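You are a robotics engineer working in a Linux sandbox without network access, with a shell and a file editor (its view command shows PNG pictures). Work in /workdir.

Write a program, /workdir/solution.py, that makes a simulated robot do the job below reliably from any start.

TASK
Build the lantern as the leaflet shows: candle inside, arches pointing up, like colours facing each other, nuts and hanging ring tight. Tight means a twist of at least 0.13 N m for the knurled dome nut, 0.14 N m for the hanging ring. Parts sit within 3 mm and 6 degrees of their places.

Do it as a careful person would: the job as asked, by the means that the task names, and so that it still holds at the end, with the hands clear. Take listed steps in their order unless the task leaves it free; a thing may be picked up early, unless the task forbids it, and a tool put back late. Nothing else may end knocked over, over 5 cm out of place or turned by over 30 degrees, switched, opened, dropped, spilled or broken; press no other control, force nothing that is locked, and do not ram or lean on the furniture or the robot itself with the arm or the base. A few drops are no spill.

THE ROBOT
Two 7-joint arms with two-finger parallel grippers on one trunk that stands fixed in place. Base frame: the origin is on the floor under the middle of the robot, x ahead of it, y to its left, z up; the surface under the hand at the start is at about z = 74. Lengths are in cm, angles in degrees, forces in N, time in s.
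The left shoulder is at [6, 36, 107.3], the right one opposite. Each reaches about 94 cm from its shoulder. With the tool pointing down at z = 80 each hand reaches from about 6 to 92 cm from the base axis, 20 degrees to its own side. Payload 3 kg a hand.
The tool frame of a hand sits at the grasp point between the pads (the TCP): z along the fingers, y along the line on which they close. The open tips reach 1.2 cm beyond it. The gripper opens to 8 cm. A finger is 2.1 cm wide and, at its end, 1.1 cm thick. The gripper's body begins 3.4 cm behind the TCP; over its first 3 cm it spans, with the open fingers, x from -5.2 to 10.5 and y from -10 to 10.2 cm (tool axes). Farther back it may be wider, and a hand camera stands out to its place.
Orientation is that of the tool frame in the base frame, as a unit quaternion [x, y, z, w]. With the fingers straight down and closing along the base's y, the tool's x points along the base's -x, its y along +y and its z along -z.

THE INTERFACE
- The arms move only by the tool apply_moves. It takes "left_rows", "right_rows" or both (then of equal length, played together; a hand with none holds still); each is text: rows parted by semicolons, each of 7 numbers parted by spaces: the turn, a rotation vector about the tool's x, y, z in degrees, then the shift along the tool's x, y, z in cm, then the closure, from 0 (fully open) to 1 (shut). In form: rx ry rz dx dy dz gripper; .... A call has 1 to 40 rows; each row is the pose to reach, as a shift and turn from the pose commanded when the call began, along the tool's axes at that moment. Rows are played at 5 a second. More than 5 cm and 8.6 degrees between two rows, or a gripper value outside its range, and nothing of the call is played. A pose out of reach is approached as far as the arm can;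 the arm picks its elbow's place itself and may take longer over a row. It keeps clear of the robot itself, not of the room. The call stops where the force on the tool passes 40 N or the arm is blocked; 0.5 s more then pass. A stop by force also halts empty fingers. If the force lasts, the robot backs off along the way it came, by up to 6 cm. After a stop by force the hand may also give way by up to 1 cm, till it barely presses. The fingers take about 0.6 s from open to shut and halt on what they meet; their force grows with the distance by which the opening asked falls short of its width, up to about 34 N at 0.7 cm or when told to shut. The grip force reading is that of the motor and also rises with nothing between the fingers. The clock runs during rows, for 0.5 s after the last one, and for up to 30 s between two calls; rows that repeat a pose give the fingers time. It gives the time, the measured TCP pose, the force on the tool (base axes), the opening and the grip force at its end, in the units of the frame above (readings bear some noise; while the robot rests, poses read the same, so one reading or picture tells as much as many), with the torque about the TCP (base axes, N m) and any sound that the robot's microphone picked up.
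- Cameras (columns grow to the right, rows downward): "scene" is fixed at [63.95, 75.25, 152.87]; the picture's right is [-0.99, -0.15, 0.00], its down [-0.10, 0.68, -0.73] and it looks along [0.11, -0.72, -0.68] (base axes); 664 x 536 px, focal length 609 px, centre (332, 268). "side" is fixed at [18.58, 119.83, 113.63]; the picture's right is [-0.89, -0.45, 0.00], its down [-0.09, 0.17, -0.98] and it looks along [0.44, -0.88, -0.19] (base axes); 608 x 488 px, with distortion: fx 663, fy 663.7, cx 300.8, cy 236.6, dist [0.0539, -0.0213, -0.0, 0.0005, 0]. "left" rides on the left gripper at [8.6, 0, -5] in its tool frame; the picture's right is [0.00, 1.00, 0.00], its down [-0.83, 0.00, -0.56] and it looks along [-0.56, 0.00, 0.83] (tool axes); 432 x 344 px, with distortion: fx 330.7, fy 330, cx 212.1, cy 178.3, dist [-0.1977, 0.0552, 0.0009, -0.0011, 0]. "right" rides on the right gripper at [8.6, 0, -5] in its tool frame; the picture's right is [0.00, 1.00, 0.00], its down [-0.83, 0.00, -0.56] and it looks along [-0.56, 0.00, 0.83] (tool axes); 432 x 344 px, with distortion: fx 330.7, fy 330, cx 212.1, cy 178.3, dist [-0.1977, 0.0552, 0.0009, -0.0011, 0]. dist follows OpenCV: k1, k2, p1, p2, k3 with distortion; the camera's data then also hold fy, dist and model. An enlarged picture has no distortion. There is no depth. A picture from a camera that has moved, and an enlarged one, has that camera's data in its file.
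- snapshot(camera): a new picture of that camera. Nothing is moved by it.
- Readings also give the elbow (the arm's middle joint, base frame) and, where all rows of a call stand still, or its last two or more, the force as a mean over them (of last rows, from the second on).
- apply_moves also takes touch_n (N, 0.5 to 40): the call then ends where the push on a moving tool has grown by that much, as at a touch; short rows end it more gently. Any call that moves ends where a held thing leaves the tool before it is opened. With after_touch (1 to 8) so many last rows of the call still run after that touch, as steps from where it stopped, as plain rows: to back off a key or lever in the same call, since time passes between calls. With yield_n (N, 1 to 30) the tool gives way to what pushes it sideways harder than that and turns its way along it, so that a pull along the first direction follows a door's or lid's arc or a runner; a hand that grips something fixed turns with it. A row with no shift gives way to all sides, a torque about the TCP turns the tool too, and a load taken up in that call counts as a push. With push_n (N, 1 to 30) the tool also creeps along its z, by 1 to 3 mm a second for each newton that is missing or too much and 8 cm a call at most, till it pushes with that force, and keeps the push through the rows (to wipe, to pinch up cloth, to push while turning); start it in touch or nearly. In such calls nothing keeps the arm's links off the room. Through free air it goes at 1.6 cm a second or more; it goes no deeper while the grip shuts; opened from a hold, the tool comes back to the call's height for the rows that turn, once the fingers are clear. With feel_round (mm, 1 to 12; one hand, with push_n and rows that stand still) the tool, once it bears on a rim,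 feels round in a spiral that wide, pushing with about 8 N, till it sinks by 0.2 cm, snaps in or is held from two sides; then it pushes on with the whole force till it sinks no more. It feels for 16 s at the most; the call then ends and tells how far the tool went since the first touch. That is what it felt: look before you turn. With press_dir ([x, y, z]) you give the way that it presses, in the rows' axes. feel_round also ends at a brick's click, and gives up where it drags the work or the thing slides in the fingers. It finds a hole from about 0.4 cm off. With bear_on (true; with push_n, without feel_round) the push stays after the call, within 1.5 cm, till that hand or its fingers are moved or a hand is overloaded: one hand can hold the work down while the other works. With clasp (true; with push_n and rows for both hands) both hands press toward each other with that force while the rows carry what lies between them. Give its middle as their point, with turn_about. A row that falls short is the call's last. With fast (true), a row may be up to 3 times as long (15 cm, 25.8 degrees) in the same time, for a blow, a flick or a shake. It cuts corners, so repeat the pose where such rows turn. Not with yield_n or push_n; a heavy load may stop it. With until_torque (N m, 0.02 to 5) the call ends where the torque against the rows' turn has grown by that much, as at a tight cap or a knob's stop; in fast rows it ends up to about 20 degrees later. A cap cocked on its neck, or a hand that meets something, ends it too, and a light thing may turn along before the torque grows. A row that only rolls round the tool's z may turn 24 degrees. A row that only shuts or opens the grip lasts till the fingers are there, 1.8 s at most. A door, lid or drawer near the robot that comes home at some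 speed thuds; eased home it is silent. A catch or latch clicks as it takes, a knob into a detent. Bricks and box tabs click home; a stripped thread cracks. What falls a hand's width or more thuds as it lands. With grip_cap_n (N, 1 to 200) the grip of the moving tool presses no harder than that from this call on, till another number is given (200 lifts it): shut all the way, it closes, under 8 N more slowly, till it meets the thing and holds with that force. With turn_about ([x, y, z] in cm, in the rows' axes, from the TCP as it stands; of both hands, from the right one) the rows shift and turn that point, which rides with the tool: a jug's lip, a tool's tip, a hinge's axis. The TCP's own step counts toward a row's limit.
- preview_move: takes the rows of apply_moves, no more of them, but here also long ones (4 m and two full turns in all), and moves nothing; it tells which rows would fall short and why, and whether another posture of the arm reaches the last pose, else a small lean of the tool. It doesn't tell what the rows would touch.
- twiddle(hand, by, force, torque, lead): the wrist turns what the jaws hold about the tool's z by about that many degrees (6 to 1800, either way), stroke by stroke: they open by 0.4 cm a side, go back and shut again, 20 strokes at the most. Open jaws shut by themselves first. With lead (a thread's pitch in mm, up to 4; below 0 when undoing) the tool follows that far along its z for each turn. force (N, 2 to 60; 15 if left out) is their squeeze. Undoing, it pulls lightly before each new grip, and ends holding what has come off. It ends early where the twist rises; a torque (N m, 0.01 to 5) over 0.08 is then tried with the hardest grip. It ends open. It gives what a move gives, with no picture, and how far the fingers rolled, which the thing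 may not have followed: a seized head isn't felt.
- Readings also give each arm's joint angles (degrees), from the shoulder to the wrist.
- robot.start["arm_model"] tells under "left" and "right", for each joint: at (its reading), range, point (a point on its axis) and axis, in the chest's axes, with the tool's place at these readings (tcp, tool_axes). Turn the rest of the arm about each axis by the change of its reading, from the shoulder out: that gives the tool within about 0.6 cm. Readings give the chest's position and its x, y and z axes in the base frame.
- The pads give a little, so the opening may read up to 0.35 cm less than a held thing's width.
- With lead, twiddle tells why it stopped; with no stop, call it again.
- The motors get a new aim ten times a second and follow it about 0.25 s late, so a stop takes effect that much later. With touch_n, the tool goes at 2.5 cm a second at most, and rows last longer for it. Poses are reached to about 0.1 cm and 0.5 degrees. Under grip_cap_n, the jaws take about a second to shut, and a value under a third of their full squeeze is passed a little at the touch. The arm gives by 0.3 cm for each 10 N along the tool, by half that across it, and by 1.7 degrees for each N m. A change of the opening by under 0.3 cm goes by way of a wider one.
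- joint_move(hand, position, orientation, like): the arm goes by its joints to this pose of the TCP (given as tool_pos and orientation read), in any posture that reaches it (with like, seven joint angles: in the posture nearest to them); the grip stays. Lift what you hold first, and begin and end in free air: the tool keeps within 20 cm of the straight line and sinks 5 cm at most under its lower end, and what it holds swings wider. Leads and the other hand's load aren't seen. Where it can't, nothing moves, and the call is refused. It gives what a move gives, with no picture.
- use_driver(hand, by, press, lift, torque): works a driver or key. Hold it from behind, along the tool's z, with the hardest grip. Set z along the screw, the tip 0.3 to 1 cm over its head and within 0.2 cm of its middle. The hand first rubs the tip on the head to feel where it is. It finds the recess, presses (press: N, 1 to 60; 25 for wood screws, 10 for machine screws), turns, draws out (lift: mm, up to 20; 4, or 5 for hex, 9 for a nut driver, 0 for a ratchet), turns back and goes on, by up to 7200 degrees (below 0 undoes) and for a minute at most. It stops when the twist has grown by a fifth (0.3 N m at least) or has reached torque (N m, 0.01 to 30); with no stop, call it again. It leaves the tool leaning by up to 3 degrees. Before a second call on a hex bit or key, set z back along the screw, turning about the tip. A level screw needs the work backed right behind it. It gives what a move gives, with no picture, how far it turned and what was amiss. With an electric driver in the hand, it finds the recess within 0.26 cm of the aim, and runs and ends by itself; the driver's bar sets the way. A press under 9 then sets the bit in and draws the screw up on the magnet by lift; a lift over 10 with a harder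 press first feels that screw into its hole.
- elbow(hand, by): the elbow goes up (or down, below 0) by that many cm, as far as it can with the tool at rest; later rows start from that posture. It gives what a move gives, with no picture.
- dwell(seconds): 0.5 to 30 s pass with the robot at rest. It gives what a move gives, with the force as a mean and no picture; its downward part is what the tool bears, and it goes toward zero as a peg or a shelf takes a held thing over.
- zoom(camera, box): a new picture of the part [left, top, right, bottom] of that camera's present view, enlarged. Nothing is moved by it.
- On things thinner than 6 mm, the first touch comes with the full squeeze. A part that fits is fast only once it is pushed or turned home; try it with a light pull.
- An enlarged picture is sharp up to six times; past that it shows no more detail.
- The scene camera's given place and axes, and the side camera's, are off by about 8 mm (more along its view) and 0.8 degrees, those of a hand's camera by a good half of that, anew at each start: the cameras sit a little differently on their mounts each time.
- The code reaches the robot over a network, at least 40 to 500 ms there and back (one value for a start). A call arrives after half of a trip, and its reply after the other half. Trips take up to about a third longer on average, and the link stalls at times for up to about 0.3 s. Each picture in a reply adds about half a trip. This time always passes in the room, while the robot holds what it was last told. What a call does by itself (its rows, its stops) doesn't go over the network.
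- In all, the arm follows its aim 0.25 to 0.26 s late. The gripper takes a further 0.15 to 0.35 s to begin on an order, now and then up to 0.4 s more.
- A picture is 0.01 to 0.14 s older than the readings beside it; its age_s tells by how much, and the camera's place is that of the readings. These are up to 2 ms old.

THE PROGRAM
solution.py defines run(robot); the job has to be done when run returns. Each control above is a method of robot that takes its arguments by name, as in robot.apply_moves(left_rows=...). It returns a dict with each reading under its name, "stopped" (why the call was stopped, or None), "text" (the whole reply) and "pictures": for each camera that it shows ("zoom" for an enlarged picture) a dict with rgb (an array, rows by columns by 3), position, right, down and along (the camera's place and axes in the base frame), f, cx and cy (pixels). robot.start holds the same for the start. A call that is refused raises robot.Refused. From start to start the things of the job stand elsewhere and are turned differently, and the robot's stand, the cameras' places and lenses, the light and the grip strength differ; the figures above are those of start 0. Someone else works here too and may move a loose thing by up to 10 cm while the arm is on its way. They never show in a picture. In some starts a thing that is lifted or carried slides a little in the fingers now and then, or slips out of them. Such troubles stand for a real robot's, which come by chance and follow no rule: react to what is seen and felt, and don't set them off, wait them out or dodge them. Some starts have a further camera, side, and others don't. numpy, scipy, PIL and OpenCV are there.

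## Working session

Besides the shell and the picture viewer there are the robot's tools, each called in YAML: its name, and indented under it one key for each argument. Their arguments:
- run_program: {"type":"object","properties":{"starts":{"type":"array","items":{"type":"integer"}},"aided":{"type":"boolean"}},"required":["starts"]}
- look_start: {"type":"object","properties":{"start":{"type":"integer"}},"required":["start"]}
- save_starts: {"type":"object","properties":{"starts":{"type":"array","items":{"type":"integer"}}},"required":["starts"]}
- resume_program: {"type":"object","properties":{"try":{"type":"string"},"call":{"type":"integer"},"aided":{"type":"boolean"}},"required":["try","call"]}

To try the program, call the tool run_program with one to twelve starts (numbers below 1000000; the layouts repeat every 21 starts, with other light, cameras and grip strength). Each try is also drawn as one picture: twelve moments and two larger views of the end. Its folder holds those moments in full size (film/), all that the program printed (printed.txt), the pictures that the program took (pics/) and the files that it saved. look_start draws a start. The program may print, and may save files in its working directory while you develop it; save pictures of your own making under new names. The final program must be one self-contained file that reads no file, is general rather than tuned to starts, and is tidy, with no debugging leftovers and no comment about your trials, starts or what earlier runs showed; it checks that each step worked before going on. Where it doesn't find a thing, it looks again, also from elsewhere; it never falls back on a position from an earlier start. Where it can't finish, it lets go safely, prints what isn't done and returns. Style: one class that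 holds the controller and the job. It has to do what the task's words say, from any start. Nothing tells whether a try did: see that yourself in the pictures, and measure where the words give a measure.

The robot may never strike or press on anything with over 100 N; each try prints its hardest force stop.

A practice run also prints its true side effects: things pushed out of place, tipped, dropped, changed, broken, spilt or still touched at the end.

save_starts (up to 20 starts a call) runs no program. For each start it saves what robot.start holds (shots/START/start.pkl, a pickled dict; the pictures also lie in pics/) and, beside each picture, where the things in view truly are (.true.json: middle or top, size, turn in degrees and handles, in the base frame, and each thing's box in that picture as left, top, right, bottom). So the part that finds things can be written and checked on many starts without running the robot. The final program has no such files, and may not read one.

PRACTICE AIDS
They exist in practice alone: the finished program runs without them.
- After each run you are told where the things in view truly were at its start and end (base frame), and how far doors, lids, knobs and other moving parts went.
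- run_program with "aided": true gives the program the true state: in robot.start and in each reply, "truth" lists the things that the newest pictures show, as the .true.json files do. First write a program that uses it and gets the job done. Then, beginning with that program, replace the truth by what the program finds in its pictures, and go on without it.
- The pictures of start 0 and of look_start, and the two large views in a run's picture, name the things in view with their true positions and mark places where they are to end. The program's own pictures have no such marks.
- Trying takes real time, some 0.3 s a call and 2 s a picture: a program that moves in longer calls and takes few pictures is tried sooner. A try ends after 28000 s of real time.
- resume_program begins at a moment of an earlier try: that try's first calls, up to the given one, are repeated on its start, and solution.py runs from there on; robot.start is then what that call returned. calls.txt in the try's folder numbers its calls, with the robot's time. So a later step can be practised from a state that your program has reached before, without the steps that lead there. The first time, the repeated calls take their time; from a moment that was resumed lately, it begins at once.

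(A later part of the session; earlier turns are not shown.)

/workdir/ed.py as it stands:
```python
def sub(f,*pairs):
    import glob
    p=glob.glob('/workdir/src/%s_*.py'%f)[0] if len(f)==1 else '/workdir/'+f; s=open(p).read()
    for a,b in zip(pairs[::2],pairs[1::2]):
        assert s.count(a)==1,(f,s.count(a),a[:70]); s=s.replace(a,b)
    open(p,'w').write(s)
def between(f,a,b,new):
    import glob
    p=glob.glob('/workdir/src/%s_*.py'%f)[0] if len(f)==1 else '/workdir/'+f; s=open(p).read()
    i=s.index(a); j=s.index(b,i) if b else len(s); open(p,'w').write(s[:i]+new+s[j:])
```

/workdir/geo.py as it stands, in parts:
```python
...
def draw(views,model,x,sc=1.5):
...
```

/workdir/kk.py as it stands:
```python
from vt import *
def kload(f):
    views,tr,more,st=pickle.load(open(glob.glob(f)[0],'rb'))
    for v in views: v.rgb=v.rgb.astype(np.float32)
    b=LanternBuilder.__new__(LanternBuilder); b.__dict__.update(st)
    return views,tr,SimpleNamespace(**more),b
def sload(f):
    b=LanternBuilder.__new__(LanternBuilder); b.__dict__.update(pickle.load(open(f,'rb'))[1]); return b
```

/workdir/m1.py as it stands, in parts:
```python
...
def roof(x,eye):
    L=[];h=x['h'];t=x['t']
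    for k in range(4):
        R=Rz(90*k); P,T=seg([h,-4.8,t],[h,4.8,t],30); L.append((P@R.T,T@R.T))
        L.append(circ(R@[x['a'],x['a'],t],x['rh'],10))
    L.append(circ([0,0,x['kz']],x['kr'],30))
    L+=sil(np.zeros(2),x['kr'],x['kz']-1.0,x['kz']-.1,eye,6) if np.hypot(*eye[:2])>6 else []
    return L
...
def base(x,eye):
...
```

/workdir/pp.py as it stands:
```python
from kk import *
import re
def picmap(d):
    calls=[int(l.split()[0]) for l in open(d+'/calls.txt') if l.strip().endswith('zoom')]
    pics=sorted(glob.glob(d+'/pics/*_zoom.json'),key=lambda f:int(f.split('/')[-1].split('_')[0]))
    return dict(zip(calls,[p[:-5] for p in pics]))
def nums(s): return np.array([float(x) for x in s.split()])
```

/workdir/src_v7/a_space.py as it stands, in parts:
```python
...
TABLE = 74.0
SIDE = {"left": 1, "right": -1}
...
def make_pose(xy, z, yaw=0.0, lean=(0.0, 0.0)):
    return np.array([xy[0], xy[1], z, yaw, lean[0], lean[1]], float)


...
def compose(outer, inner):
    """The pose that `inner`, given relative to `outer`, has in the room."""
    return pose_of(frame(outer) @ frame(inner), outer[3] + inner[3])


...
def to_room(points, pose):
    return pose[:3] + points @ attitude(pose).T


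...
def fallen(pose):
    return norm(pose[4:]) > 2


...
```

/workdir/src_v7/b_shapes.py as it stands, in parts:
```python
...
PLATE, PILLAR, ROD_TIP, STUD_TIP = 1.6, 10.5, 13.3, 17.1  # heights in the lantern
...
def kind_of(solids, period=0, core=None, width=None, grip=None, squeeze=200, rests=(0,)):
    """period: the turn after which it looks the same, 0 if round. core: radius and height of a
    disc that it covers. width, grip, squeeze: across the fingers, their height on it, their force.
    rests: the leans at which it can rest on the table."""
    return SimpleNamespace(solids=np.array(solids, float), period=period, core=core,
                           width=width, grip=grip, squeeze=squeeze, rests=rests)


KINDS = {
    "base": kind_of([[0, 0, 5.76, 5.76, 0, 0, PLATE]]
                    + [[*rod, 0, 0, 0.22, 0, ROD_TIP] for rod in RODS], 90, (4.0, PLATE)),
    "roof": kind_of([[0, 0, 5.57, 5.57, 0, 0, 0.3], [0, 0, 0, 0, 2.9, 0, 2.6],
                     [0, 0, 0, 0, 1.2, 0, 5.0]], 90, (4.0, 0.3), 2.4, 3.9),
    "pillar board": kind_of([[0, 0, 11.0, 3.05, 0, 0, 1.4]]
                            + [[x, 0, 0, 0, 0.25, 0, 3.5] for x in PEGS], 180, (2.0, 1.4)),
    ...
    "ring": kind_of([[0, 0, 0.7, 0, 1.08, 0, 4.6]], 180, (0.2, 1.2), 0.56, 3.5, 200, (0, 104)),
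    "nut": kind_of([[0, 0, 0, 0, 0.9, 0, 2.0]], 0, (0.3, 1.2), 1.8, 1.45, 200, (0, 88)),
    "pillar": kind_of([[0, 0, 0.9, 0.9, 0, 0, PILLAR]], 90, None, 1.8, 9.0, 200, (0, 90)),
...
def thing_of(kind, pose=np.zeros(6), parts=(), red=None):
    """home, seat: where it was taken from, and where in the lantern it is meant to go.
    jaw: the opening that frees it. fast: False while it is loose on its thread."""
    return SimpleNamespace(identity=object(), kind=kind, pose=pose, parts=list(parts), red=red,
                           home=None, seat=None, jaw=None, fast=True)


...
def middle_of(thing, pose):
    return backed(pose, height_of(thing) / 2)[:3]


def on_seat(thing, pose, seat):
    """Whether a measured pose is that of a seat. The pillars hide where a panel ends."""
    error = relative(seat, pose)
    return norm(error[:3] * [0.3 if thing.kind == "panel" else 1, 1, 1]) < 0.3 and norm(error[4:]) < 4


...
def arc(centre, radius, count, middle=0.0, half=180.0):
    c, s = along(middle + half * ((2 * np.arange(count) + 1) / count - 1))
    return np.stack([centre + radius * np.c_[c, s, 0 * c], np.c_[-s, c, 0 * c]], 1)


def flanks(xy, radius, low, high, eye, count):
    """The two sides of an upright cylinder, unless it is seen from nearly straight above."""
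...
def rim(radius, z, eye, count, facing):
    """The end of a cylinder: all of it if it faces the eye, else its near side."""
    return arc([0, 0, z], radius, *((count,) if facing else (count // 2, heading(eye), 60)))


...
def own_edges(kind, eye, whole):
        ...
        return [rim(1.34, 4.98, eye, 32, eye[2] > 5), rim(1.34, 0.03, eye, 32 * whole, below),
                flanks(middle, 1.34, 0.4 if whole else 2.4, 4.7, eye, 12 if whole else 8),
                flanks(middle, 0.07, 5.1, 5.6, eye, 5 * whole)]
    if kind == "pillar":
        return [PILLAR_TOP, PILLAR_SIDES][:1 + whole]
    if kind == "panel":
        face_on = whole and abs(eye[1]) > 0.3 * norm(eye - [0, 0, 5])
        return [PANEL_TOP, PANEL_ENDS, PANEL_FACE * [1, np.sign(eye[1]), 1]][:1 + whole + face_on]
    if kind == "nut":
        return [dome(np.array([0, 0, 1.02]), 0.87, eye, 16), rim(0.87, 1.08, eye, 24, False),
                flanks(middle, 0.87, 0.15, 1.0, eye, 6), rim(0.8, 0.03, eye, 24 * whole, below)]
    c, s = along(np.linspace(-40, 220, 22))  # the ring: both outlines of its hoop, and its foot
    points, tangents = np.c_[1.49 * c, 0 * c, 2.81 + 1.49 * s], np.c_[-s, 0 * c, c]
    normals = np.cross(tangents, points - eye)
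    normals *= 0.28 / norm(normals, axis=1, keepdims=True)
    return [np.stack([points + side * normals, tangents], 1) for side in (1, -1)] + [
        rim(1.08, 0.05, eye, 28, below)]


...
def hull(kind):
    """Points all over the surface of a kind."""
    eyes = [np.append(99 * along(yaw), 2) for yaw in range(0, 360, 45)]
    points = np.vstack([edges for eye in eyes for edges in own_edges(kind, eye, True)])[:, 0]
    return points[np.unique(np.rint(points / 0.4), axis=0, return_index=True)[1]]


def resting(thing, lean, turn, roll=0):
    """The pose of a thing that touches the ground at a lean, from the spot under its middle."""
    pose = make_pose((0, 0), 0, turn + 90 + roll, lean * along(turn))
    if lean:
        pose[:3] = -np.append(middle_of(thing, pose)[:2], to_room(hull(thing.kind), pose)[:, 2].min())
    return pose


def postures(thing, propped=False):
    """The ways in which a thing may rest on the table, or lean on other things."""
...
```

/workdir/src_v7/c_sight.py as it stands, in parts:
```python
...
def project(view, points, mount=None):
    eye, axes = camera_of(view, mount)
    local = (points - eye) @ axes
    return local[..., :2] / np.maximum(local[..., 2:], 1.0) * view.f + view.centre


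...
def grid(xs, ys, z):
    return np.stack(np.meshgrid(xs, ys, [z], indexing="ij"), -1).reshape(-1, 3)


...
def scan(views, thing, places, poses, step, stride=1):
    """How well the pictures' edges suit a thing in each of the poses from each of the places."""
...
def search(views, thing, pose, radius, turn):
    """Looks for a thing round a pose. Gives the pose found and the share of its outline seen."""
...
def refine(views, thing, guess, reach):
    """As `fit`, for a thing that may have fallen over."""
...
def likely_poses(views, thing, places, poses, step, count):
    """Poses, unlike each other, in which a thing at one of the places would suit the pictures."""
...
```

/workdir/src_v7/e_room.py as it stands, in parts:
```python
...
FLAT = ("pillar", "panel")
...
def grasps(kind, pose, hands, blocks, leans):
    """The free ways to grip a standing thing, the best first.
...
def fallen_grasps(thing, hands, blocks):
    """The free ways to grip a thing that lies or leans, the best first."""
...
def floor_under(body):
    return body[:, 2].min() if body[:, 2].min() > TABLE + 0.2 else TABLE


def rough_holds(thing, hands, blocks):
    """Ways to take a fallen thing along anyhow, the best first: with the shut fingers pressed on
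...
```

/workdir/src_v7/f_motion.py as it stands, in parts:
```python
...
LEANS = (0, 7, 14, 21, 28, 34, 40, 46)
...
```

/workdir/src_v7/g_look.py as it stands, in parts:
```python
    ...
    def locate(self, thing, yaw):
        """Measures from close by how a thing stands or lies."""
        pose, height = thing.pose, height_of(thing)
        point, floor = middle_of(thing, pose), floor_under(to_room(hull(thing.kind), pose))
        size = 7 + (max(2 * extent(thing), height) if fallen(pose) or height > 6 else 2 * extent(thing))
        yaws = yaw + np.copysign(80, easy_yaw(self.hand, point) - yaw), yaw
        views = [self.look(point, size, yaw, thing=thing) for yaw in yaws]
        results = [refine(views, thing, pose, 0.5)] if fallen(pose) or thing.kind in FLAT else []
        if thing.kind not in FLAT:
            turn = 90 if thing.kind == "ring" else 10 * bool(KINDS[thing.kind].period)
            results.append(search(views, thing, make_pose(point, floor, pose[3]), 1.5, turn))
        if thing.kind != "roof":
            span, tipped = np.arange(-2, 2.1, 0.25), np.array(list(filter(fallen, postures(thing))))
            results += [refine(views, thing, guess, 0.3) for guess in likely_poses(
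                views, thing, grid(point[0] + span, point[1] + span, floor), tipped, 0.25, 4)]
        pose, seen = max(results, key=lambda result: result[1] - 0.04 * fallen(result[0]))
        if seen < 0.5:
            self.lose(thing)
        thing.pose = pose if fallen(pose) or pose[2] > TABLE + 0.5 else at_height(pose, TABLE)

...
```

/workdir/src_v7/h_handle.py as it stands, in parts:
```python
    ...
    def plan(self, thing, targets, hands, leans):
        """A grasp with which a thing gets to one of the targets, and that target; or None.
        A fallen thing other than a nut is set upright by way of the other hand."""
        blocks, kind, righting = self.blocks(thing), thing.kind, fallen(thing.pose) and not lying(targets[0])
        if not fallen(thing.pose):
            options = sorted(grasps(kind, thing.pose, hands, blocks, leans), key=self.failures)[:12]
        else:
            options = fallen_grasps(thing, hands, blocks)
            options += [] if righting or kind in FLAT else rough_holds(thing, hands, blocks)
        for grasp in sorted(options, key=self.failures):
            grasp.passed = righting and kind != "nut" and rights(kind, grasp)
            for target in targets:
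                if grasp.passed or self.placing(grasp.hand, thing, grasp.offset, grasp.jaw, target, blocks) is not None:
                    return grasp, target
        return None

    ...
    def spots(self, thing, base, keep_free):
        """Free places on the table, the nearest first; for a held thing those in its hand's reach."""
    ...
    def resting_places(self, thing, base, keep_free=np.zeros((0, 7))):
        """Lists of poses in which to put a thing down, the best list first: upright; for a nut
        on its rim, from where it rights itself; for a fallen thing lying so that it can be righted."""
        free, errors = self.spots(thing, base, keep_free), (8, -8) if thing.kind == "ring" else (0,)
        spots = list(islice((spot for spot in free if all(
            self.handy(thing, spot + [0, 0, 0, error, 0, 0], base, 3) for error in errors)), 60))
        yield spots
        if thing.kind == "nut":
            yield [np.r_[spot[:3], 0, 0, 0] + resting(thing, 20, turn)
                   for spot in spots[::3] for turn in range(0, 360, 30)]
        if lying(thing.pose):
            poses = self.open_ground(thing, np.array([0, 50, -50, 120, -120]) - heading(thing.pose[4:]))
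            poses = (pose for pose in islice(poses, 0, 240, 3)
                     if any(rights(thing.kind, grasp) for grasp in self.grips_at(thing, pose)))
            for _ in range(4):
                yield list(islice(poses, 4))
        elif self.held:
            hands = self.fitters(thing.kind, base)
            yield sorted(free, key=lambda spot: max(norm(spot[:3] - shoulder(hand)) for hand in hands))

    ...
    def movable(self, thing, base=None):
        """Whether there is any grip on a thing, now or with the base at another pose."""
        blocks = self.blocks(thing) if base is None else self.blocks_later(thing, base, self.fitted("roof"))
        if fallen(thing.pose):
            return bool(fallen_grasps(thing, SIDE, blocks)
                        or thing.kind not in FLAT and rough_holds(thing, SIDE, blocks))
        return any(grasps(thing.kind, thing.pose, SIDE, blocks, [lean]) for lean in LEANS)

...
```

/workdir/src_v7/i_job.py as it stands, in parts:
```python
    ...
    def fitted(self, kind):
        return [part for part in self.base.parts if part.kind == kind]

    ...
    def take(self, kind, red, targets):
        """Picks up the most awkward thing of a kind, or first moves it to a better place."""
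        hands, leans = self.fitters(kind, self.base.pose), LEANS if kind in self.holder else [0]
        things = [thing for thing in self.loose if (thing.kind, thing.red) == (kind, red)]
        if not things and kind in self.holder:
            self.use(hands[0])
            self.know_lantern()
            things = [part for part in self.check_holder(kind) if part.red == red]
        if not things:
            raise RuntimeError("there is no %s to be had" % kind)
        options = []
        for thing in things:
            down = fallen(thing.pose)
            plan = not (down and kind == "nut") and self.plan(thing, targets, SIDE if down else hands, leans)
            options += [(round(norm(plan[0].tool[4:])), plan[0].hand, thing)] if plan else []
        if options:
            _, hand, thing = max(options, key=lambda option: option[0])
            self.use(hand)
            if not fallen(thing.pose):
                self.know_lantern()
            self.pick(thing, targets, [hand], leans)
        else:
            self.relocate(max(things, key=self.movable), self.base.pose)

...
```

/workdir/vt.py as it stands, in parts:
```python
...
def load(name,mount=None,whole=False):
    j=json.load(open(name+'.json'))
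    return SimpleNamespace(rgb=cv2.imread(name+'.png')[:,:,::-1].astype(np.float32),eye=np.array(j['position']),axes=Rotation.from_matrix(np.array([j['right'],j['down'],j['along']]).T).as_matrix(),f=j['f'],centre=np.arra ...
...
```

```bash
cd /workdir; export OMP_NUM_THREADS=1; cat > e40.py <<'EOF'
from ed import *
sub('b', '''                flanks(middle, 0.87, 0.15, 1.0, eye, 6), rim(0.8, 0.03, eye, 24 * whole, below)]
''', '''                flanks(middle, 0.87, 0.15, 1.0, eye, 6), rim(0.8, 0.03, eye, 24 * whole, below), bore]
''', '''        rim(1.08, 0.05, eye, 28, below)]
''', '''        rim(1.08, 0.05, eye, 28, below), bore]
''', '''    if kind == "nut":
        return [dome''', '''    bore = arc([0, 0, 0], 0.32, 14 * int(eye[2] < -0.3 * norm(eye)))
    if kind == "nut":
        return [dome''', '200, (0, 88))', '200, (0, 88, 137))')
EOF
python3 e40.py; cat > t44.py <<'EOF'
from pp import *
def locate(views,thing):
    pose=thing.pose
    point, floor = middle_of(thing, pose), floor_under(to_room(hull(thing.kind), pose))
    results = [refine(views, thing, pose, r) for r in (0.5,0.2)] if fallen(pose) or thing.kind in FLAT else []
    turn = 90 if thing.kind == "ring" else 10 * bool(KINDS[thing.kind].period)
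    results.append(search(views, thing, make_pose(point, floor, pose[3]), 1.5, turn))
    span, tipped = np.arange(-2, 2.1, 0.25), np.array(list(filter(fallen, postures(thing))))
    results += [refine(views, thing, guess, 0.3) for guess in likely_poses(views, thing, grid(point[0] + span, point[1] + span, floor), tipped, 0.25, 4)]
    return results
def show(rs,views,thing): return ' | '.join('%.0f %.2f %.2f'%(norm(p[4:]),s,scan(views, thing, p[None, :3], p[None] * [0, 0, 0, 1, 1, 1], 0.06).item()) for p,s in rs)
if __name__=='__main__':
  for f in sorted(glob.glob('runs/034_start17/k*_ring.pkl')+glob.glob('runs/0[23]*/k*_locnut.pkl')):
    views,tr,m,b=kload(f)
    if m.pose[2]>80 or not fallen(m.thing.pose): continue
    print(f[5:],show(locate(views,m.thing),views,m.thing))
  d='runs/034_start11'; pm=picmap(d); b=sload(d+'/state16.pkl')
  for call,xy in ((864,(62.1,-8.2)),(891,(63.1,-15.96)),(784,(70.9,-22)),(713,(61,-22)),(668,(63,-16))):
    cs=[c for c in sorted(pm) if c<=call][-2:]
    views=[load(pm[c],b.mount['right'],True) for c in cs]; thing=thing_of('nut',make_pose(xy,74))
    print(call,cs,show(locate(views,thing),views,thing))
EOF
python3 t44.py
```

```text
029_start16/k0952_locnut.pkl 87 0.76 0.43 | 87 0.78 0.43 | 0 0.61 0.31 | 151 0.54 0.32 | 97 0.55 0.24 | 87 0.73 0.43 | 150 0.40 0.21
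029_start16/k0956_locnut.pkl 88 0.75 0.46 | 88 0.76 0.47 | 0 0.64 0.44 | 133 0.54 0.30 | 88 0.78 0.45 | 134 0.51 0.24 | 89 0.49 0.20
029_start16/k0981_locnut.pkl 90 0.73 0.44 | 90 0.76 0.45 | 0 0.64 0.42 | 145 0.44 0.32 | 143 0.52 0.26 | 134 0.52 0.25 | 86 0.78 0.47
029_start16/k1008_locnut.pkl 82 0.87 0.54 | 82 0.86 0.54 | 0 0.66 0.40 | 129 0.58 0.36 | 82 0.88 0.54 | 130 0.46 0.28 | 133 0.52 0.30
032_start13/k0821_locnut.pkl 83 0.77 0.49 | 84 0.82 0.49 | 0 0.59 0.44 | 132 0.47 0.37 | 139 0.47 0.34 | 146 0.36 0.31 | 122 0.60 0.31
032_start13/k0825_locnut.pkl 84 0.75 0.48 | 85 0.78 0.48 | 0 0.55 0.27 | 112 0.53 0.36 | 86 0.78 0.47 | 131 0.44 0.24 | 139 0.55 0.23
034_start0/k1052_locnut.pkl 85 0.62 0.43 | 82 0.72 0.45 | 0 0.53 0.37 | 130 0.56 0.31 | 143 0.44 0.26 | 131 0.55 0.25 | 85 0.62 0.43
034_start0/k1075_locnut.pkl 84 0.78 0.53 | 84 0.81 0.53 | 0 0.45 0.34 | 141 0.50 0.36 | 141 0.48 0.29 | 98 0.53 0.26 | 153 0.42 0.24
034_start17/k1013_ring.pkl 94 0.44 0.49 | 101 0.69 0.63 | 0 0.27 0.19 | 101 0.68 0.63 | 104 0.25 0.37 | 104 0.29 0.40 | 108 0.30 0.36
034_start17/k1024_ring.pkl 96 0.37 0.48 | 101 0.65 0.61 | 0 0.28 0.18 | 101 0.65 0.61 | 104 0.30 0.43 | 103 0.25 0.38 | 107 0.31 0.37
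034_start17/k1035_ring.pkl 96 0.41 0.50 | 101 0.65 0.62 | 0 0.26 0.19 | 101 0.65 0.62 | 107 0.24 0.39 | 104 0.28 0.37 | 106 0.40 0.38
034_start17/k1046_ring.pkl 94 0.47 0.49 | 101 0.66 0.62 | 0 0.27 0.15 | 101 0.65 0.62 | 103 0.34 0.44 | 104 0.27 0.40 | 107 0.29 0.38
034_start17/k1057_ring.pkl 96 0.41 0.52 | 100 0.60 0.64 | 0 0.26 0.18 | 101 0.72 0.64 | 108 0.26 0.37 | 104 0.40 0.42 | 103 0.26 0.34
034_start17/k1061_ring.pkl 94 0.43 0.48 | 101 0.72 0.64 | 0 0.24 0.16 | 101 0.72 0.65 | 106 0.32 0.38 | 103 0.28 0.40 | 108 0.28 0.39
034_start17/k1072_ring.pkl 94 0.44 0.48 | 97 0.46 0.52 | 0 0.27 0.18 | 101 0.63 0.61 | 108 0.24 0.37 | 104 0.30 0.41 | 103 0.35 0.38
034_start17/k1096_ring.pkl 101 0.61 0.58 | 101 0.58 0.62 | 0 0.30 0.21 | 104 0.30 0.38 | 105 0.32 0.37 | 107 0.24 0.33 | 101 0.26 0.37
864 [862, 864] 0 0.56 0.38 | 144 0.46 0.29 | 136 0.67 0.52 | 140 0.34 0.19 | 127 0.43 0.28
891 [889, 891] 0 0.55 0.34 | 137 0.68 0.44 | 134 0.51 0.34 | 138 0.55 0.31 | 81 0.43 0.28
784 [782, 784] 0 0.93 0.55 | 149 0.49 0.25 | 132 0.51 0.25 | 149 0.52 0.29 | 104 0.46 0.23
713 [711, 713] 0 0.84 0.54 | 146 0.41 0.32 | 146 0.35 0.26 | 97 0.48 0.23 | 85 0.34 0.21
668 [666, 668] 0 0.86 0.50 | 144 0.45 0.41 | 144 0.46 0.30 | 97 0.36 0.19 | 76 0.27 0.23
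```

```bash
cd /workdir; export OMP_NUM_THREADS=1; cat > e41.py <<'EOF'
from ed import *
sub('g', '''        results = [refine(views, thing, pose, 0.5)] if fallen(pose) or thing.kind in FLAT else []
''', '''        results = [refine(views, thing, pose, reach) for reach in (0.5, 0.2) if fallen(pose) or thing.kind in FLAT]
''', "floor), tipped, 0.25, 4)]", "floor), tipped, 0.25, 8)]")
sub('h', '''        if thing.kind == "nut":
            yield [np.r_[spot[:3], 0, 0, 0] + resting(thing, 20, turn)
                   for spot in spots[::3] for turn in range(0, 360, 30)]
''', '''        for lean in (20, 80)[:(thing.kind == "nut") * (1 + (norm(thing.pose[4:]) > 110))]:
            yield [np.r_[spot[:3], 0, 0, 0] + resting(thing, lean, turn)
                   for spot in spots[::3] for turn in range(0, 360, 30)]
''')
EOF
python3 e41.py; cat > t45.py <<'EOF'
from t44 import *
views,tr,m,b=kload('runs/034_start11/k0940_huntnut.pkl')
thing=b.lost[0]; thing.pose=m.pose
ims=[]
for v in views:
    p=project(v,np.array([68.5,0.2,87.])); im=draw(v,[],4); x,y=(p*4).astype(int); r=260
    ims.append(cv2.copyMakeBorder(im,r,r,r,r,0)[y:y+2*r,x:x+2*r])
cv2.imwrite('v.jpg',np.hstack(ims))
print(show(locate(views,thing),views,thing))
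for p,s in locate(views,thing): print(p,s)
print([t for t in tr if 'nut' in t['name']])
blocks=b.blocks(thing)
print('upright',[len(grasps('nut',thing.pose,SIDE,blocks,[l])) for l in LEANS])
for turn in range(0,360,45):
    t=thing_of('nut',make_pose((70.0,-0.2),86.4)+resting(thing,88,turn))
    print(turn,len(fallen_grasps(t,SIDE,blocks)),len(rough_holds(t,SIDE,blocks)))
EOF
python3 t45.py
```

```text
0 0.62 0.40 | 138 0.51 0.25 | 137 0.50 0.29 | 140 0.54 0.28 | 90 0.52 0.25
[70.08 -0.24 86.31 90.    0.    0.  ] 0.625
[  70.61   -0.62   87.99  386.47   60.15 -124.16] 0.5144230769230769
[ 70.54  -0.01  88.   142.94  81.09 110.3 ] 0.5045454545454545
[  69.73   -0.32   87.94  248.82 -130.06   50.98] 0.5409090909090909
[71.01 -0.19 87.08 90.   89.57  4.02] 0.5166666666666667
[{'name': 'knurled dome nut', 'centre': [61.0, -2.0, 87.5], 'size': [1.8, 1.8, 2.0], 'yaw': -103.0, 'tilt': 0, 'foot_top_z': [86.5, 88.4]}, {'name': 'knurled dome nut', 'centre': [63.5, 6.0, 87.5], 'size': [1.8, 1.8, 2.0], 'yaw': -121.0, 'tilt': 0, 'foot_top_z': [86.5, 88.4]}, {'name': 'knurled dome nut', 'centre': [69.0, -4.5, 87.5], 'size': [1.8, 1.8, 2.0], 'yaw': -122.0, 'tilt': 0, 'foot_top_z': [86.5, 88.4]}, {'name': 'knurled dome nut', 'centre': [70.0, -0.2, 87.4], 'size': [1.8, 1.8, 2.0], 'yaw': 173.0, 'tilt': 86, 'foot_top_z': [86.1, 88.6]}]
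upright [0, 0, 0, 0, 0, 0, 0, 0]
0 0 8
45 0 10
90 0 8
135 0 10
180 8 8
225 0 0
270 0 0
315 0 0
```

View /workdir/v.jpg

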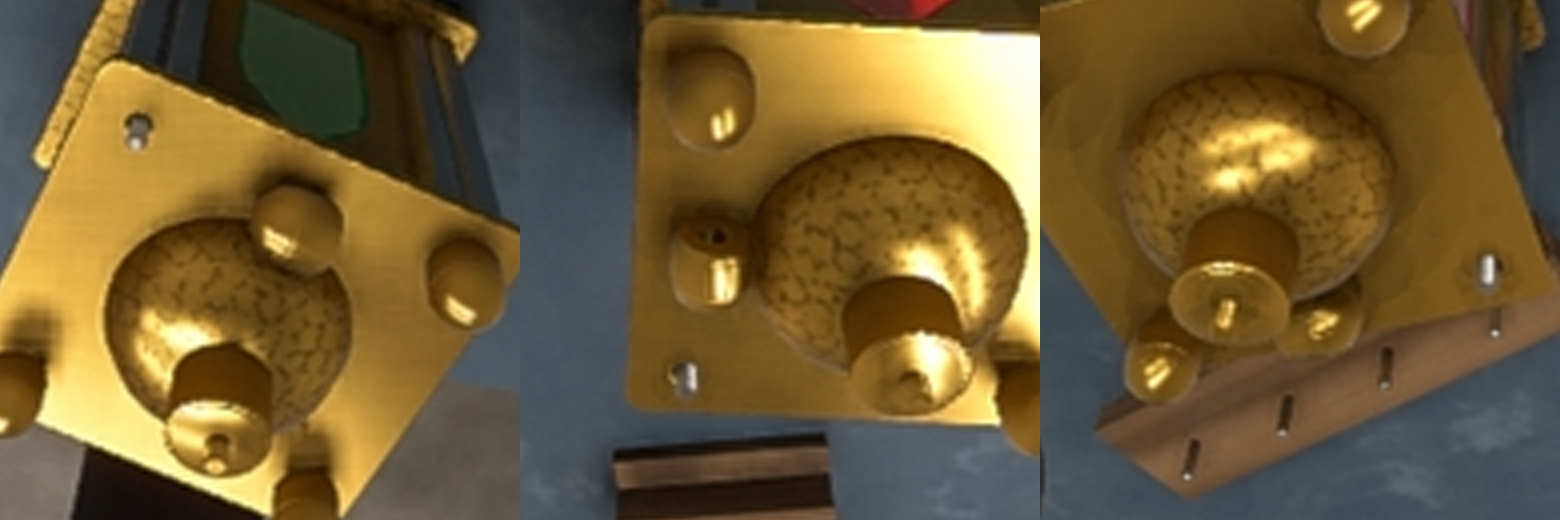

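```bash
cd /workdir; export OMP_NUM_THREADS=1; cat > e42.py <<'EOF'
from ed import *
sub('b', '''    "roof": kind_of([[0, 0, 5.57, 5.57, 0, 0, 0.3], [0, 0, 0, 0, 2.9, 0, 2.6],
                     [0, 0, 0, 0, 1.2, 0, 5.0]], 90, (4.0, 0.3), 2.4, 3.9),
''', '''    "roof": kind_of([[0, 0, 5.57, 5.57, 0, 0, 0.3]] + [[0, 0, 0, 0, radius, 0, top] for radius, top in (
        (2.9, 1.2), (2.6, 1.9), (2.1, 2.6), (1.2, 4.2), (0.25, 5.0))], 90, (4.0, 0.3), 2.4, 3.9),
''')
EOF
python3 e42.py; cat > t46.py <<'EOF'
from t44 import *
views,tr,m,b=kload('runs/034_start11/k0940_huntnut.pkl')
thing=b.lost[0]
blocks=b.blocks(thing)
for side in range(4):
  for (x,y) in ((3.85,0),(3.6,1.6),(4.5,0),(4.9,0),(4.6,2.2),(3.2,2.6)):
    p=compose(b.base.pose,compose(make_pose((0,0),12.4,90*side),make_pose((x,y),0)))
    if min(norm(compose(b.base.pose,n.pose)[:2]-p[:2]) for n in b.fitted('nut'))<1.8: continue
    t=thing_of('nut',p)
    r=[]
    for turn in range(0,360,60):
        u=thing_of('nut',make_pose(p,86.4)+resting(thing,88,turn))
        r.append('%d/%d'%(len(fallen_grasps(u,SIDE,blocks)),len(rough_holds(u,SIDE,blocks))))
    print(side,(x,y),[len(grasps('nut',p,SIDE,blocks,[l])) for l in LEANS],len(rough_holds(t,SIDE,blocks)),*r,flush=True)
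EOF
python3 t46.py
```

```text
0 (3.85, 0) [0, 0, 0, 0, 0, 0, 0, 0] 7 0/11 0/5 0/0 0/0 2/0 0/9
0 (3.6, 1.6) [0, 0, 0, 0, 0, 0, 0, 0] 0 0/0 0/0 0/0 0/0 0/0 0/0
0 (4.5, 0) [0, 0, 0, 2, 2, 2, 0, 0] 23 0/23 4/23 0/0 0/5 12/12 0/20
0 (4.9, 0) [3, 5, 4, 2, 2, 2, 2, 2] 37 0/38 11/38 0/21 0/23 12/24 0/38
0 (4.6, 2.2) [0, 0, 0, 0, 0, 0, 0, 0] 0 0/0 0/0 0/0 0/0 0/0 0/0
0 (3.2, 2.6) [3, 4, 4, 3, 3, 3, 3, 3] 13 0/13 0/13 10/15 0/22 0/22 13/13
1 (3.85, 0) [0, 0, 0, 0, 0, 0, 0, 0] 1 0/1 0/0 0/1 0/0 0/0 0/0
1 (3.6, 1.6) [0, 0, 0, 0, 0, 0, 0, 0] 0 0/0 0/0 0/0 0/0 0/0 0/0
1 (4.5, 0) [0, 0, 0, 0, 0, 0, 0, 0] 26 0/11 0/2 0/4 0/11 0/3 0/2
1 (4.9, 0) [0, 0, 0, 0, 0, 0, 0, 0] 64 0/27 0/22 0/20 6/39 0/12 0/14
1 (4.6, 2.2) [0, 0, 0, 0, 0, 0, 0, 0] 0 0/0 0/0 0/0 0/0 0/0 0/0
1 (3.2, 2.6) [4, 6, 6, 4, 4, 4, 4, 4] 21 0/25 0/23 18/21 0/21 0/34 18/32
2 (3.85, 0) [0, 0, 0, 0, 0, 0, 0, 0] 4 0/0 0/0 0/0 0/0 0/0 0/0
2 (3.6, 1.6) [0, 0, 0, 0, 0, 0, 0, 0] 0 0/0 0/0 0/0 0/0 0/0 0/0
2 (4.5, 0) [0, 0, 0, 0, 0, 0, 0, 0] 22 0/6 0/7 0/2 0/5 0/12 0/6
2 (4.9, 0) [0, 0, 0, 0, 0, 0, 0, 0] 39 0/18 0/16 0/15 0/14 0/30 0/17
2 (4.6, 2.2) [0, 0, 0, 0, 0, 0, 0, 0] 0 0/0 0/0 0/0 0/0 0/0 0/0
2 (3.2, 2.6) [3, 5, 5, 2, 2, 2, 2, 2] 12 0/17 0/19 12/12 0/12 0/12 9/17
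3 (3.85, 0) [0, 0, 0, 0, 0, 0, 0, 0] 10 0/10 4/4 0/6 0/2 2/1 0/2
3 (3.6, 1.6) [4, 2, 0, 0, 0, 0, 0, 0] 8 0/8 0/10 0/10 0/8 0/10 0/10
3 (4.5, 0) [0, 0, 0, 0, 0, 0, 0, 0] 26 0/25 0/22 0/24 10/10 0/4 0/6
3 (4.9, 0) [4, 6, 2, 0, 0, 0, 0, 0] 34 6/32 0/30 0/32 8/15 0/16 0/16
3 (4.6, 2.2) [0, 0, 0, 0, 0, 0, 0, 0] 7 0/7 0/7 2/3 0/9 0/7 2/7
3 (3.2, 2.6) [8, 8, 4, 2, 2, 0, 0, 0] 18 0/18 0/18 10/18 0/18 0/18 8/18
```

```bash
cd /workdir; export OMP_NUM_THREADS=1; cat > e43.py <<'EOF'
from ed import *
sub('b', '''def on_seat(thing''', '''def astray(thing):
    """Whether a thing has fallen over, or is a nut that has come to stand on the roof."""
    return fallen(thing.pose) or thing.kind == "nut" and thing.pose[2] > TABLE + PILLAR


def on_seat(thing''')
sub('h', '''            options = fallen_grasps(thing, hands, blocks)
            options += [] if righting or kind in FLAT else rough_holds(thing, hands, blocks)
''', '''            options = fallen_grasps(thing, hands, blocks)
        if astray(thing) and not righting and kind not in FLAT:
            options += rough_holds(thing, hands, blocks)
''', '''        if fallen(thing.pose):
            return bool(fallen_grasps(thing, SIDE, blocks)
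                        or thing.kind not in FLAT and rough_holds(thing, SIDE, blocks))
''', '''        if astray(thing) and thing.kind not in FLAT and rough_holds(thing, SIDE, blocks):
            return True
        if fallen(thing.pose):
            return bool(fallen_grasps(thing, SIDE, blocks))
''')
sub('i', '''            down = fallen(thing.pose)
''', '''            down = astray(thing)
''')
EOF
python3 e43.py; grep -h -B1 "slipped out" runs/0[23]*/log.txt | grep -v "^--" | grep -v CHAOS | cut -c1-130 | paste - - | awk '{print}' | sed 's/F \[.*} / /; s/stopped in row.*\t/ /' | cut -c1-170 | tail -40
```

```text
 519  914       . l [62.6   2.21 98.61]  heard: thud, thud   519  914       !! travel the panel slipped out of the fingers
 285  468      . l [70.96 17.96 89.32]  heard: thud   285  468      !! hover the ring slipped out of the fingers
 257  445      . r [80.5  -8.44 90.51]  heard: thud	 257  445      !! rise the nut slipped out of the fingers
 294  527        . l [61.84 22.67 90.65]  heard: thud   294  527        !! travel the nut slipped out of the fingers
 544  962      . l [81.32 29.7  98.6 ]    544  962      !! rise the panel slipped out of the fingers
 456  909      . l [61.92  6.54 98.41]  heard: thud   456  909      !! travel the panel slipped out of the fingers
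 667 1309      . l [75.34 10.78 98.65]  heard: thud   667 1309      !! travel the panel slipped out of the fingers
 459 1019      . r [75.22 -4.08 90.01]  heard: thud	 459 1019      !! rise the nut slipped out of the fingers
 860 1898      . r [74.69 -3.94 90.34]    860 1898      !! rise the nut slipped out of the fingers
1337 2931      . r [75.09 -4.15 80.6 ]   1337 2931      !! hover the nut slipped out of the fingers
 474  988       . l [66.57 26.58 97.92]    474  988       !! rise the panel slipped out of the fingers
 428  758       . l [78.61 21.64 97.94]    428  758       !! rise the panel slipped out of the fingers
 195  428      . l [65.13 22.25 92.4 ]    195  428      !! rise the ring slipped out of the fingers
 195  428  Trouble the ring slipped out of the fingers	 748 1712       . r [ 64.96 -17.93  91.84]  stopped in row 7 (right hand): the held thing left 
 748 1712       !! rise the nut slipped out of the fingers	 852 1994       . r [60.49 16.22 94.43]  heard: thud
 852 1994       !! rise the nut slipped out of the fingers	 969 2307        . l [65.03 26.7  91.52]  stopped in row 7 (left hand): the held thing left the to
 969 2307        !! rise the nut slipped out of the fingers	 187  361      . r [ 66.94 -14.01  83.78]  heard: thud stopped in row 6 (right han
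 187  361      !! hover the nut slipped out of the fingers	 407  787       . r [ 82.55 -17.    98.69]  stopped in row 5 (right hand): the held thing left 
 407  787       !! rise the pillar slipped out of the fingers	 519  973       gripped True [ 67.58 -30.08  77.91  70.37  -0.1    0.35] w 2.35 26.3 offset [-0.   0.  -3.9 
 520  974       !! rise the roof slipped out of the fingers	 645 1264       . r [ 72.09 -17.78  94.16]  heard: thud
 645 1264       !! rise the nut slipped out of the fingers	 572 1122       . r [ 66.48 -29.38  92.6 ]  stopped in row 5 (right hand): the held thing left 
 572 1122       !! rise the roof slipped out of the fingers	 246  529      . l [81.21 13.22 92.51]  stopped in row 5 (left hand): the held thing left the to
 246  529      !! rise the ring slipped out of the fingers	 274  606       . l [64.06 12.01 80.96]  stopped in row 8 (left hand): the held th
 274  606       !! hover the ring slipped out of the fingers	 288  596      . r [60.83 16.13 90.1 ]  stopped in row 5 (right hand): the held thing left the too
 288  596      !! rise the nut slipped out of the fingers	 657 1367       . l [81.44 30.08 97.76]  stopped in row 5 (left hand): the held thing left the 
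 657 1367       !! rise the panel slipped out of the fingers	 422  898    . l [ 52.3   37.5  106.86]  heard: thud, thud stopped in row 16 (left hand): the 
 422  898    !! travel the pillar slipped out of the fingers	 215  408       . r [ 77.15 -22.41  90.39]  heard: thud stopped in row 11 (right hand): the h
 215  408       !! travel the nut slipped out of the fingers	
```

```bash
cd /workdir; sed -n 1,145p mock.py | cut -c1-220
```

```text
"""Logic test: kinematic robot, perception replaced by the truth. mock.py START [p_drop] [seed]"""
import warnings; warnings.simplefilter('ignore')
import sys,os,json,glob,pickle,time,traceback
exec(''.join(open(f).read() for f in sorted(glob.glob('/workdir/src/*.py'))))
np.set_printoptions(precision=2,suppress=True,linewidth=170)
N=int(sys.argv[1]); P=float(sys.argv[2]) if len(sys.argv)>2 else 0; rng=np.random.default_rng([N,int(sys.argv[3]) if len(sys.argv)>3 else 0])
V=os.environ.get('V')
import re,copy
_f=sorted(f for f in glob.glob('/workdir/runs/*/state01.pkl') if int(re.search(r'start(\d+)',f)[1])%21==N and f>'/workdir/runs/024')
if not _f: sys.exit()
_s=pickle.load(open(_f[-1],'rb'))[1]; LEAF=_s['leaflet']
W=[thing_of(t.kind,at_height(t.pose,TABLE)) for t in [_s['base'],*_s['holder'].values(),*_s['loose']]]
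for h in _s['holder'].values():
    for k,p in enumerate(h.parts): W.append(thing_of(p.kind,compose(h.pose,p.pose),red=None if p.kind=='pillar' else k%2==0))
def of(k): return [t for t in W if t.kind==k]
BASE=of('base')[0]
class Refused(Exception): pass
class Robot:
    Refused=Refused
    def __init__(s):
        st=pickle.load(open('/workdir/shots/%d/start.pkl'%N,'rb')); s.t=0; s.n=0; s.drops=0; s.force=False
        s.pose={h:make_pose(st[h+'_tool_pos'],st[h+'_tool_pos'][2]) for h in SIDE}; s.w={h:8. for h in SIDE}; s.held={h:None for h in SIDE}; s.off={}; s.start=s.reply()
    def reply(s,stopped=None,text=''):
        o=dict(stopped=stopped,text=text,time_s=s.t)
        for h in SIDE:
            p=s.pose[h]; o[h+'_tool_pos']=list(p[:3]); o[h+'_orientation']=list(Rotation.from_matrix(attitude(p)@DOWN).as_quat()); o[h+'_width']=s.w[h]
            o[h+'_wrist_torque']=[0,0,.3*bool(s.held[h] and getattr(s.held[h],'turned',0)>1510)]; o[h+'_joint angles']=[0]*6+[SIDE[h]*(p[3]-azimuth(h,p))]
        return o
    def floor(s,t):
        r=relative(BASE.pose,t.pose); rod=min(norm(r[:2]-x) for x in RODS)
        if t.kind=='nut' and rod<.2: return TABLE+12.5 if getattr(t,'on',0) else TABLE+12.97
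        if t.kind=='ring' and norm(r[:2])<.2: return TABLE+16.2 if getattr(t,'on',0) else TABLE+16.75
        if t.kind=='roof' and norm(r[:2])<.3: return TABLE+12.1
        if abs(r[:2]).max()<5.7 and t is not BASE: return TABLE+SEAT.get(t.kind,PLATE)
        return TABLE
    def low(s,t): return t.pose[2] if norm(t.pose[4:])<3 else to_room(hull(t.kind),t.pose)[:,2].min()
    def drop(s,t):
        lean=rng.choice([l for l in KINDS[t.kind].rests if l%180]); 
        for _ in range(999):
            xy=t.pose[:2]+rng.normal(0,4.5,2); p=np.r_[xy,TABLE,0,0,0]+resting(t,lean,rng.uniform(0,360))
            if xy[0]>57 and gaps(to_room(hull(t.kind),p),np.vstack([LEAF]+[blocks_of(o) for o in W if o is not t])).min()>.1: break
        t.pose=p; s.drops+=1; s.last=(t.kind,p.copy(),gaps(middle_of(t,p)[None],blocks_of(BASE)[:1]).min()); print('   DROP',t.kind,p)
    def apply_moves(s,touch_n=None,until_torque=None,**kw):
        h='left' if 'left_rows' in kw else 'right'; rows=np.array([[float(x) for x in r.split()] for r in kw[h+'_rows'].split(';')])
        assert 1<=len(rows)<=40,len(rows); s.n+=1; s.t+=.9
        p0=s.pose[h]; A=attitude(p0)@DOWN; prev=np.zeros(7); text=''
        for r in rows:
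            d=(Rotation.from_rotvec(prev[:3],degrees=True).inv()*Rotation.from_rotvec(r[:3],degrees=True)).as_rotvec(degrees=True)
            assert norm(r[3:6]-prev[3:6])<=5 and (norm(d)<=8.6 or (norm(d[:2])<.3 and norm(d)<=24)) and 0<=r[6]<=1,(d,r,prev); prev=r
        for r in rows:
            m=np.eye(4); m[:3,:3]=A@Rotation.from_rotvec(r[:3],degrees=True).as_matrix()@DOWN; m[:3,3]=p0[:3]+A@r[3:6]
            old=s.pose[h]; p=s.pose[h]=pose_of(m,old[3]); jaw=8*(1-r[6]); s.t+=max(.2,norm(p[:3]-old[:3])/2.5*bool(touch_n)); t=s.held[h]
            if norm(wrist(h,p))>72.2 or roll_room(h,p)<0: print('   REACH',h,p,norm(wrist(h,p)),roll_room(h,p))
            if jaw>0 and t:
                s.held[h]=None; s.t+=.6
                if t is not BASE and t not in s.held.values() and not getattr(t,'on',0):
                    if norm(t.pose[4:])<25:
                        if t.kind in('nut','ring') and s.floor(t)>80: t.on=1; t.turned=0
                        t.pose=make_pose(t.pose,s.floor(t),t.pose[3])
                        if t.kind=='panel' and s.floor(t)==TABLE: s.drop(t)
                t=None
            if jaw==0 and s.w[h]>0 and not t and (h,'shut') not in s.off:
                c=[(abs(to_own(to_room(hull(o.kind) if o.kind!='roof' else np.array([[0,0,3.9]]),o.pose),p))/[1.3,s.w[h]/2+.1,1.6]).max(1).min() for o in W]; s.t+=.6
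                if min(c)<1:
                    t=s.held[h]=W[int(np.argmin(c))]; s.off[h]=relative(p,t.pose); s.w[h]=KINDS[t.kind].width if norm(s.off[h][4:])<1 and t is not BASE else max(.3,s.w[h]-1.7 if s.w[h]<8 else 7.3)
                    if t.kind in('ring','roof'): s.w[h]=KINDS[t.kind].width
                    s.carry=t.kind=='roof' and any(getattr(o,'on',0) for o in W)
                    if s.carry: t=s.held[h]=BASE
                    s.slip=t.kind not in('base','roof') and not getattr(t,'on',0) and (rng.random()<P and s.drops<4 or s.force and not s.drops); s.path=0; s.when=rng.uniform(3,32)
            if not t: s.w[h]=jaw
            if t is BASE:
                rod=min((to_room(np.r_[x,0],t.pose) for x in RODS),key=lambda q:norm(q[:2]-old[:2])); step=p[:2]-old[:2]
                yaw=t.pose[3]+wrap(heading(rod[:2]+step-t.pose[:2])-heading(rod[:2]-t.pose[:2])); new=make_pose(rod[:2]+step-norm(RODS[0])*along(heading(rod[:2]+step-t.pose[:2])),TABLE,yaw)
                if s.carry: new=t.pose+np.r_[step,0,0,0,0]
                for o in W:
                    if o is not t and abs(relative(t.pose,o.pose)[:2]).max()<5.7: o.pose=compose(new,relative(t.pose,o.pose))
                t.pose=new
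            elif t and getattr(t,'on',0):
                t.turned+=old[3]-p[3]; full=1500; t.pose[3]+=p[3]-old[3]; t.pose[2]=s.floor(t)+.47*max(0,1-t.turned/full)
                if until_torque and t.turned>full+10: return s.reply('torque','torque grew')
            elif t:
                t.pose=compose(p,s.off[h]); gap=s.low(t)-s.floor(t)
                if gap<-.03 and p[2]<old[2]-.01 and touch_n: p[2]-=gap; t.pose[2]-=gap; return s.reply('touch')
                s.path+=norm(p[:3]-old[:3])
                if s.slip and 2<gap and s.path>s.when and s.held[OTHER[h]] is None: s.drop(t); s.held[h]=None; s.w[h]=0; return s.reply('left','left the tool')
            if not t and jaw==0 and (touch_n or 'push_n' in kw):
                for o in W:
                    if o.kind in FLAT and fallen(o.pose):
                        B=to_room(np.array([[x,0,z] for z in np.arange(.5,10.2,.5) for x in (np.arange(-3,3.1,.5) if o.kind=='panel' else [0])]),o.pose); top=B[:,2].max()+KINDS[o.kind].width/2
                        if norm(B[:,:2]-old[:2],axis=1).min()<2 and lowest_tip(p,0)<top+.02:
                            if touch_n: p[2]+=top-lowest_tip(p,0); return s.reply('touch')
                            o.pose[:2]+=p[:2]-old[:2]
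            if not t and touch_n and lowest_tip(p,s.w[h])<TABLE: p[2]+=TABLE-lowest_tip(p,s.w[h]); return s.reply('touch')
        return s.reply()
def near(thing,pose,r):
    c=[t for t in of(thing.kind) if norm(middle_of(thing_of(t.kind),t.pose)-middle_of(thing_of(t.kind),pose))<r]
    if not c: return pose,0.
    t=min(c,key=lambda t:norm(t.pose[:3]-pose[:3])); p=t.pose.copy()
    if not fallen(p): p[3]=pose[3]+(wrap(p[3]-pose[3],KINDS[t.kind].period) if KINDS[t.kind].period else 0)
    return p,.9
def search(views,thing,pose,radius,turn):
    p,seen=near(thing,pose,radius+.8); return (pose,0.) if fallen(p) else (p,seen)
def refine(views,thing,guess,reach): return near(thing,guess,1)
def likely_poses(*a): return []
def project(v,p,m=None): return p
def sample(rgb,p):
    t=min(of('panel'),key=lambda t:norm(t.pose[:2]-p[0,3,:2])); return np.array([[[100+50*bool(t.red),120,1.]]])
L=LanternBuilder
def pic(self,point,size): R.t+=.6; R.n+=1; return SimpleNamespace(rgb=None)
L.picture=pic
def cal(self,v): self.mount[self.hand][0]=1; R.t+=15
L.calibrate=cal
def survey(self,views):
    self.leaflet=LEAF
    for k in dict.fromkeys(t.kind for t in self.lost):
        for t,w in zip([t for t in self.lost if t.kind==k],of(k)): self.found(t,w.pose.copy())
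L.survey=survey
def recognise(self,views,thing,point):
    alike=[compose(w.pose,p.pose) for w in self.things() for p in w.parts if p.kind==thing.kind]+[o.pose for o in self.loose if o.kind==thing.kind]
    c=[t for t in of(thing.kind) if norm(t.pose[:2]-point[:2])<20 and all(norm(t.pose[:3]-a[:3])>1 for a in alike)]
    return (c[0].pose.copy(),.9) if c else (None,0)
L.recognise=recognise
def ins(self,doubt=1): R.t+=.6; R.n+=1
L.inspect_held=ins; L.show_held=ins
L.withstands_pull=lambda self: True
def wrapm(name):
    f=getattr(L,name)
    def g(self,*a,**k):
        print('%5.0f'%R.t,name,self.hand,*[getattr(x,'kind','') for x in a],a[1].tool if name=='grip' else '',a[1].offset if name=='grip' else ''); return f(self,*a,**k)
    setattr(L,name,g)
if V:
    for m in 'grip hand_over set_aside relocate pull_base hunt confirm slide haul'.split(): wrapm(m)
if os.environ.get('FORK'):
    _ins=L.insist; STEP=[0]; ONLY=os.environ.get('ONLY')
    def insist(self,step,*a):
        global rng
        STEP[0]+=1
        for k in range(int(os.environ['FORK'])):
            if STEP[0]==1 or (ONLY and ONLY!='%d.%d'%(STEP[0],k)) or (os.environ.get('STEPS') and str(STEP[0]) not in os.environ['STEPS'].split(',')): continue
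            sys.stdout.flush()
            if os.fork(): os.wait(); continue
            import io
            rng=np.random.default_rng([N,STEP[0],k]); R.force=True; t=R.t; c=time.time(); so=sys.stdout
            if not ONLY: sys.stdout=io.StringIO()
            try: ok=_ins(self,step,*a)
```

```bash
cd /workdir; export OMP_NUM_THREADS=1; sed -n 145,170p mock.py | cut -c1-260; (FORK=3 STEPS=14,17 timeout 500 python3 mock.py 11 > /tmp/a.txt 2>&1 & FORK=3 STEPS=14,16 timeout 500 python3 mock.py 7 > /tmp/b.txt 2>&1; wait); cut -c1-220 /tmp/a.txt /tmp/b.txt
```

```text
            try: ok=_ins(self,step,*a)
            except Exception: ok=False; print(traceback.format_exc()[-400:])
            txt='' if ONLY else sys.stdout.getvalue(); sys.stdout=so
            if R.drops: print('RES',N,'%d.%d'%(STEP[0],k),'ok' if ok else 'FAIL',*R.last[:2],'gap %.1f'%R.last[2],'drops',R.drops,'t %.0f cpu %.0f'%(R.t-t,time.time()-c),'REACH' if 'REACH' in txt else '','' if ok else txt.strip().split('\n')[-1],flush=True)
            if not ok: pickle.dump(({k:v for k,v in self.__dict__.items() if k not in ('robot','now')},txt),open('v/f_%d_%d.%d.pkl'%(N,STEP[0],k),'wb'))
            os._exit(0)
        if ONLY and STEP[0]>=int(ONLY.split('.')[0]): sys.exit()
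        return _ins(self,step,*a)
    L.insist=insist
R=Robot(); t0=time.time(); run(R)
print('start',N,'robot s %.0f'%R.t,'calls',R.n,'cpu %.0f'%(time.time()-t0),'in place',sum(abs(relative(BASE.pose,t.pose)[:2]).max()<5 for t in W)-1,'of',len(W)-3,BASE.pose[[0,1,3]])
RES 11 14.0 ok nut [  68.5   -12.72   75.61  273.56 -136.74   -8.51] gap 9.1 drops 1 t 225 cpu 1  
RES 11 14.1 ok nut [  71.     -7.17   75.61  341.18  -44.19 -129.68] gap 3.0 drops 1 t 227 cpu 1  
RES 11 14.2 ok nut [ 63.46 -19.33  75.61 435.51 132.64 -34.27] gap 15.4 drops 1 t 226 cpu 1  
RES 11 17.0 ok nut [ 69.65 -23.05  74.86 372.81  19.51 -85.81] gap 18.5 drops 1 t 278 cpu 8  
RES 11 17.1 FAIL nut [  77.58  -16.27   75.61  366.35   15.14 -136.16] gap 13.0 drops 1 t 192 cpu 97  Trouble: the nut cannot be brought within easy reach.
RES 11 17.2 FAIL nut [ 69.81 -14.42  75.61 440.12 134.97 -23.5 ] gap 10.7 drops 1 t 188 cpu 126  Trouble: the nut cannot be brought within easy reach.
The lantern is built.
start 11 robot s 1655 calls 641 cpu 258 in place 16 of 16 [66.75  2.1  91.21]
RES 7 14.0 ok nut [ 73.86 -22.94  74.86  91.54  87.97   2.36] gap 13.7 drops 1 t 224 cpu 1  
RES 7 14.1 ok nut [ 74.27 -13.51  75.61 143.45  81.59 110.06] gap 7.6 drops 1 t 224 cpu 1  
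RES 7 14.2 ok nut [  73.84  -23.92   75.61  345.25  -34.87 -132.49] gap 14.5 drops 1 t 224 cpu 1  
RES 7 16.0 ok nut [ 63.13 -19.99  74.86 208.15 -41.52  77.59] gap 10.6 drops 1 t 225 cpu 1  
RES 7 16.1 ok nut [ 66.39 -22.39  75.61 178.37   3.9  136.94] gap 12.3 drops 1 t 225 cpu 1  
RES 7 16.2 ok nut [  71.75  -23.89   75.61  337.78  -51.8  -126.83] gap 13.6 drops 1 t 225 cpu 1  
The lantern is built.
start 7 robot s 1618 calls 626 cpu 23 in place 16 of 16 [65.9  -2.65 50.71]
```

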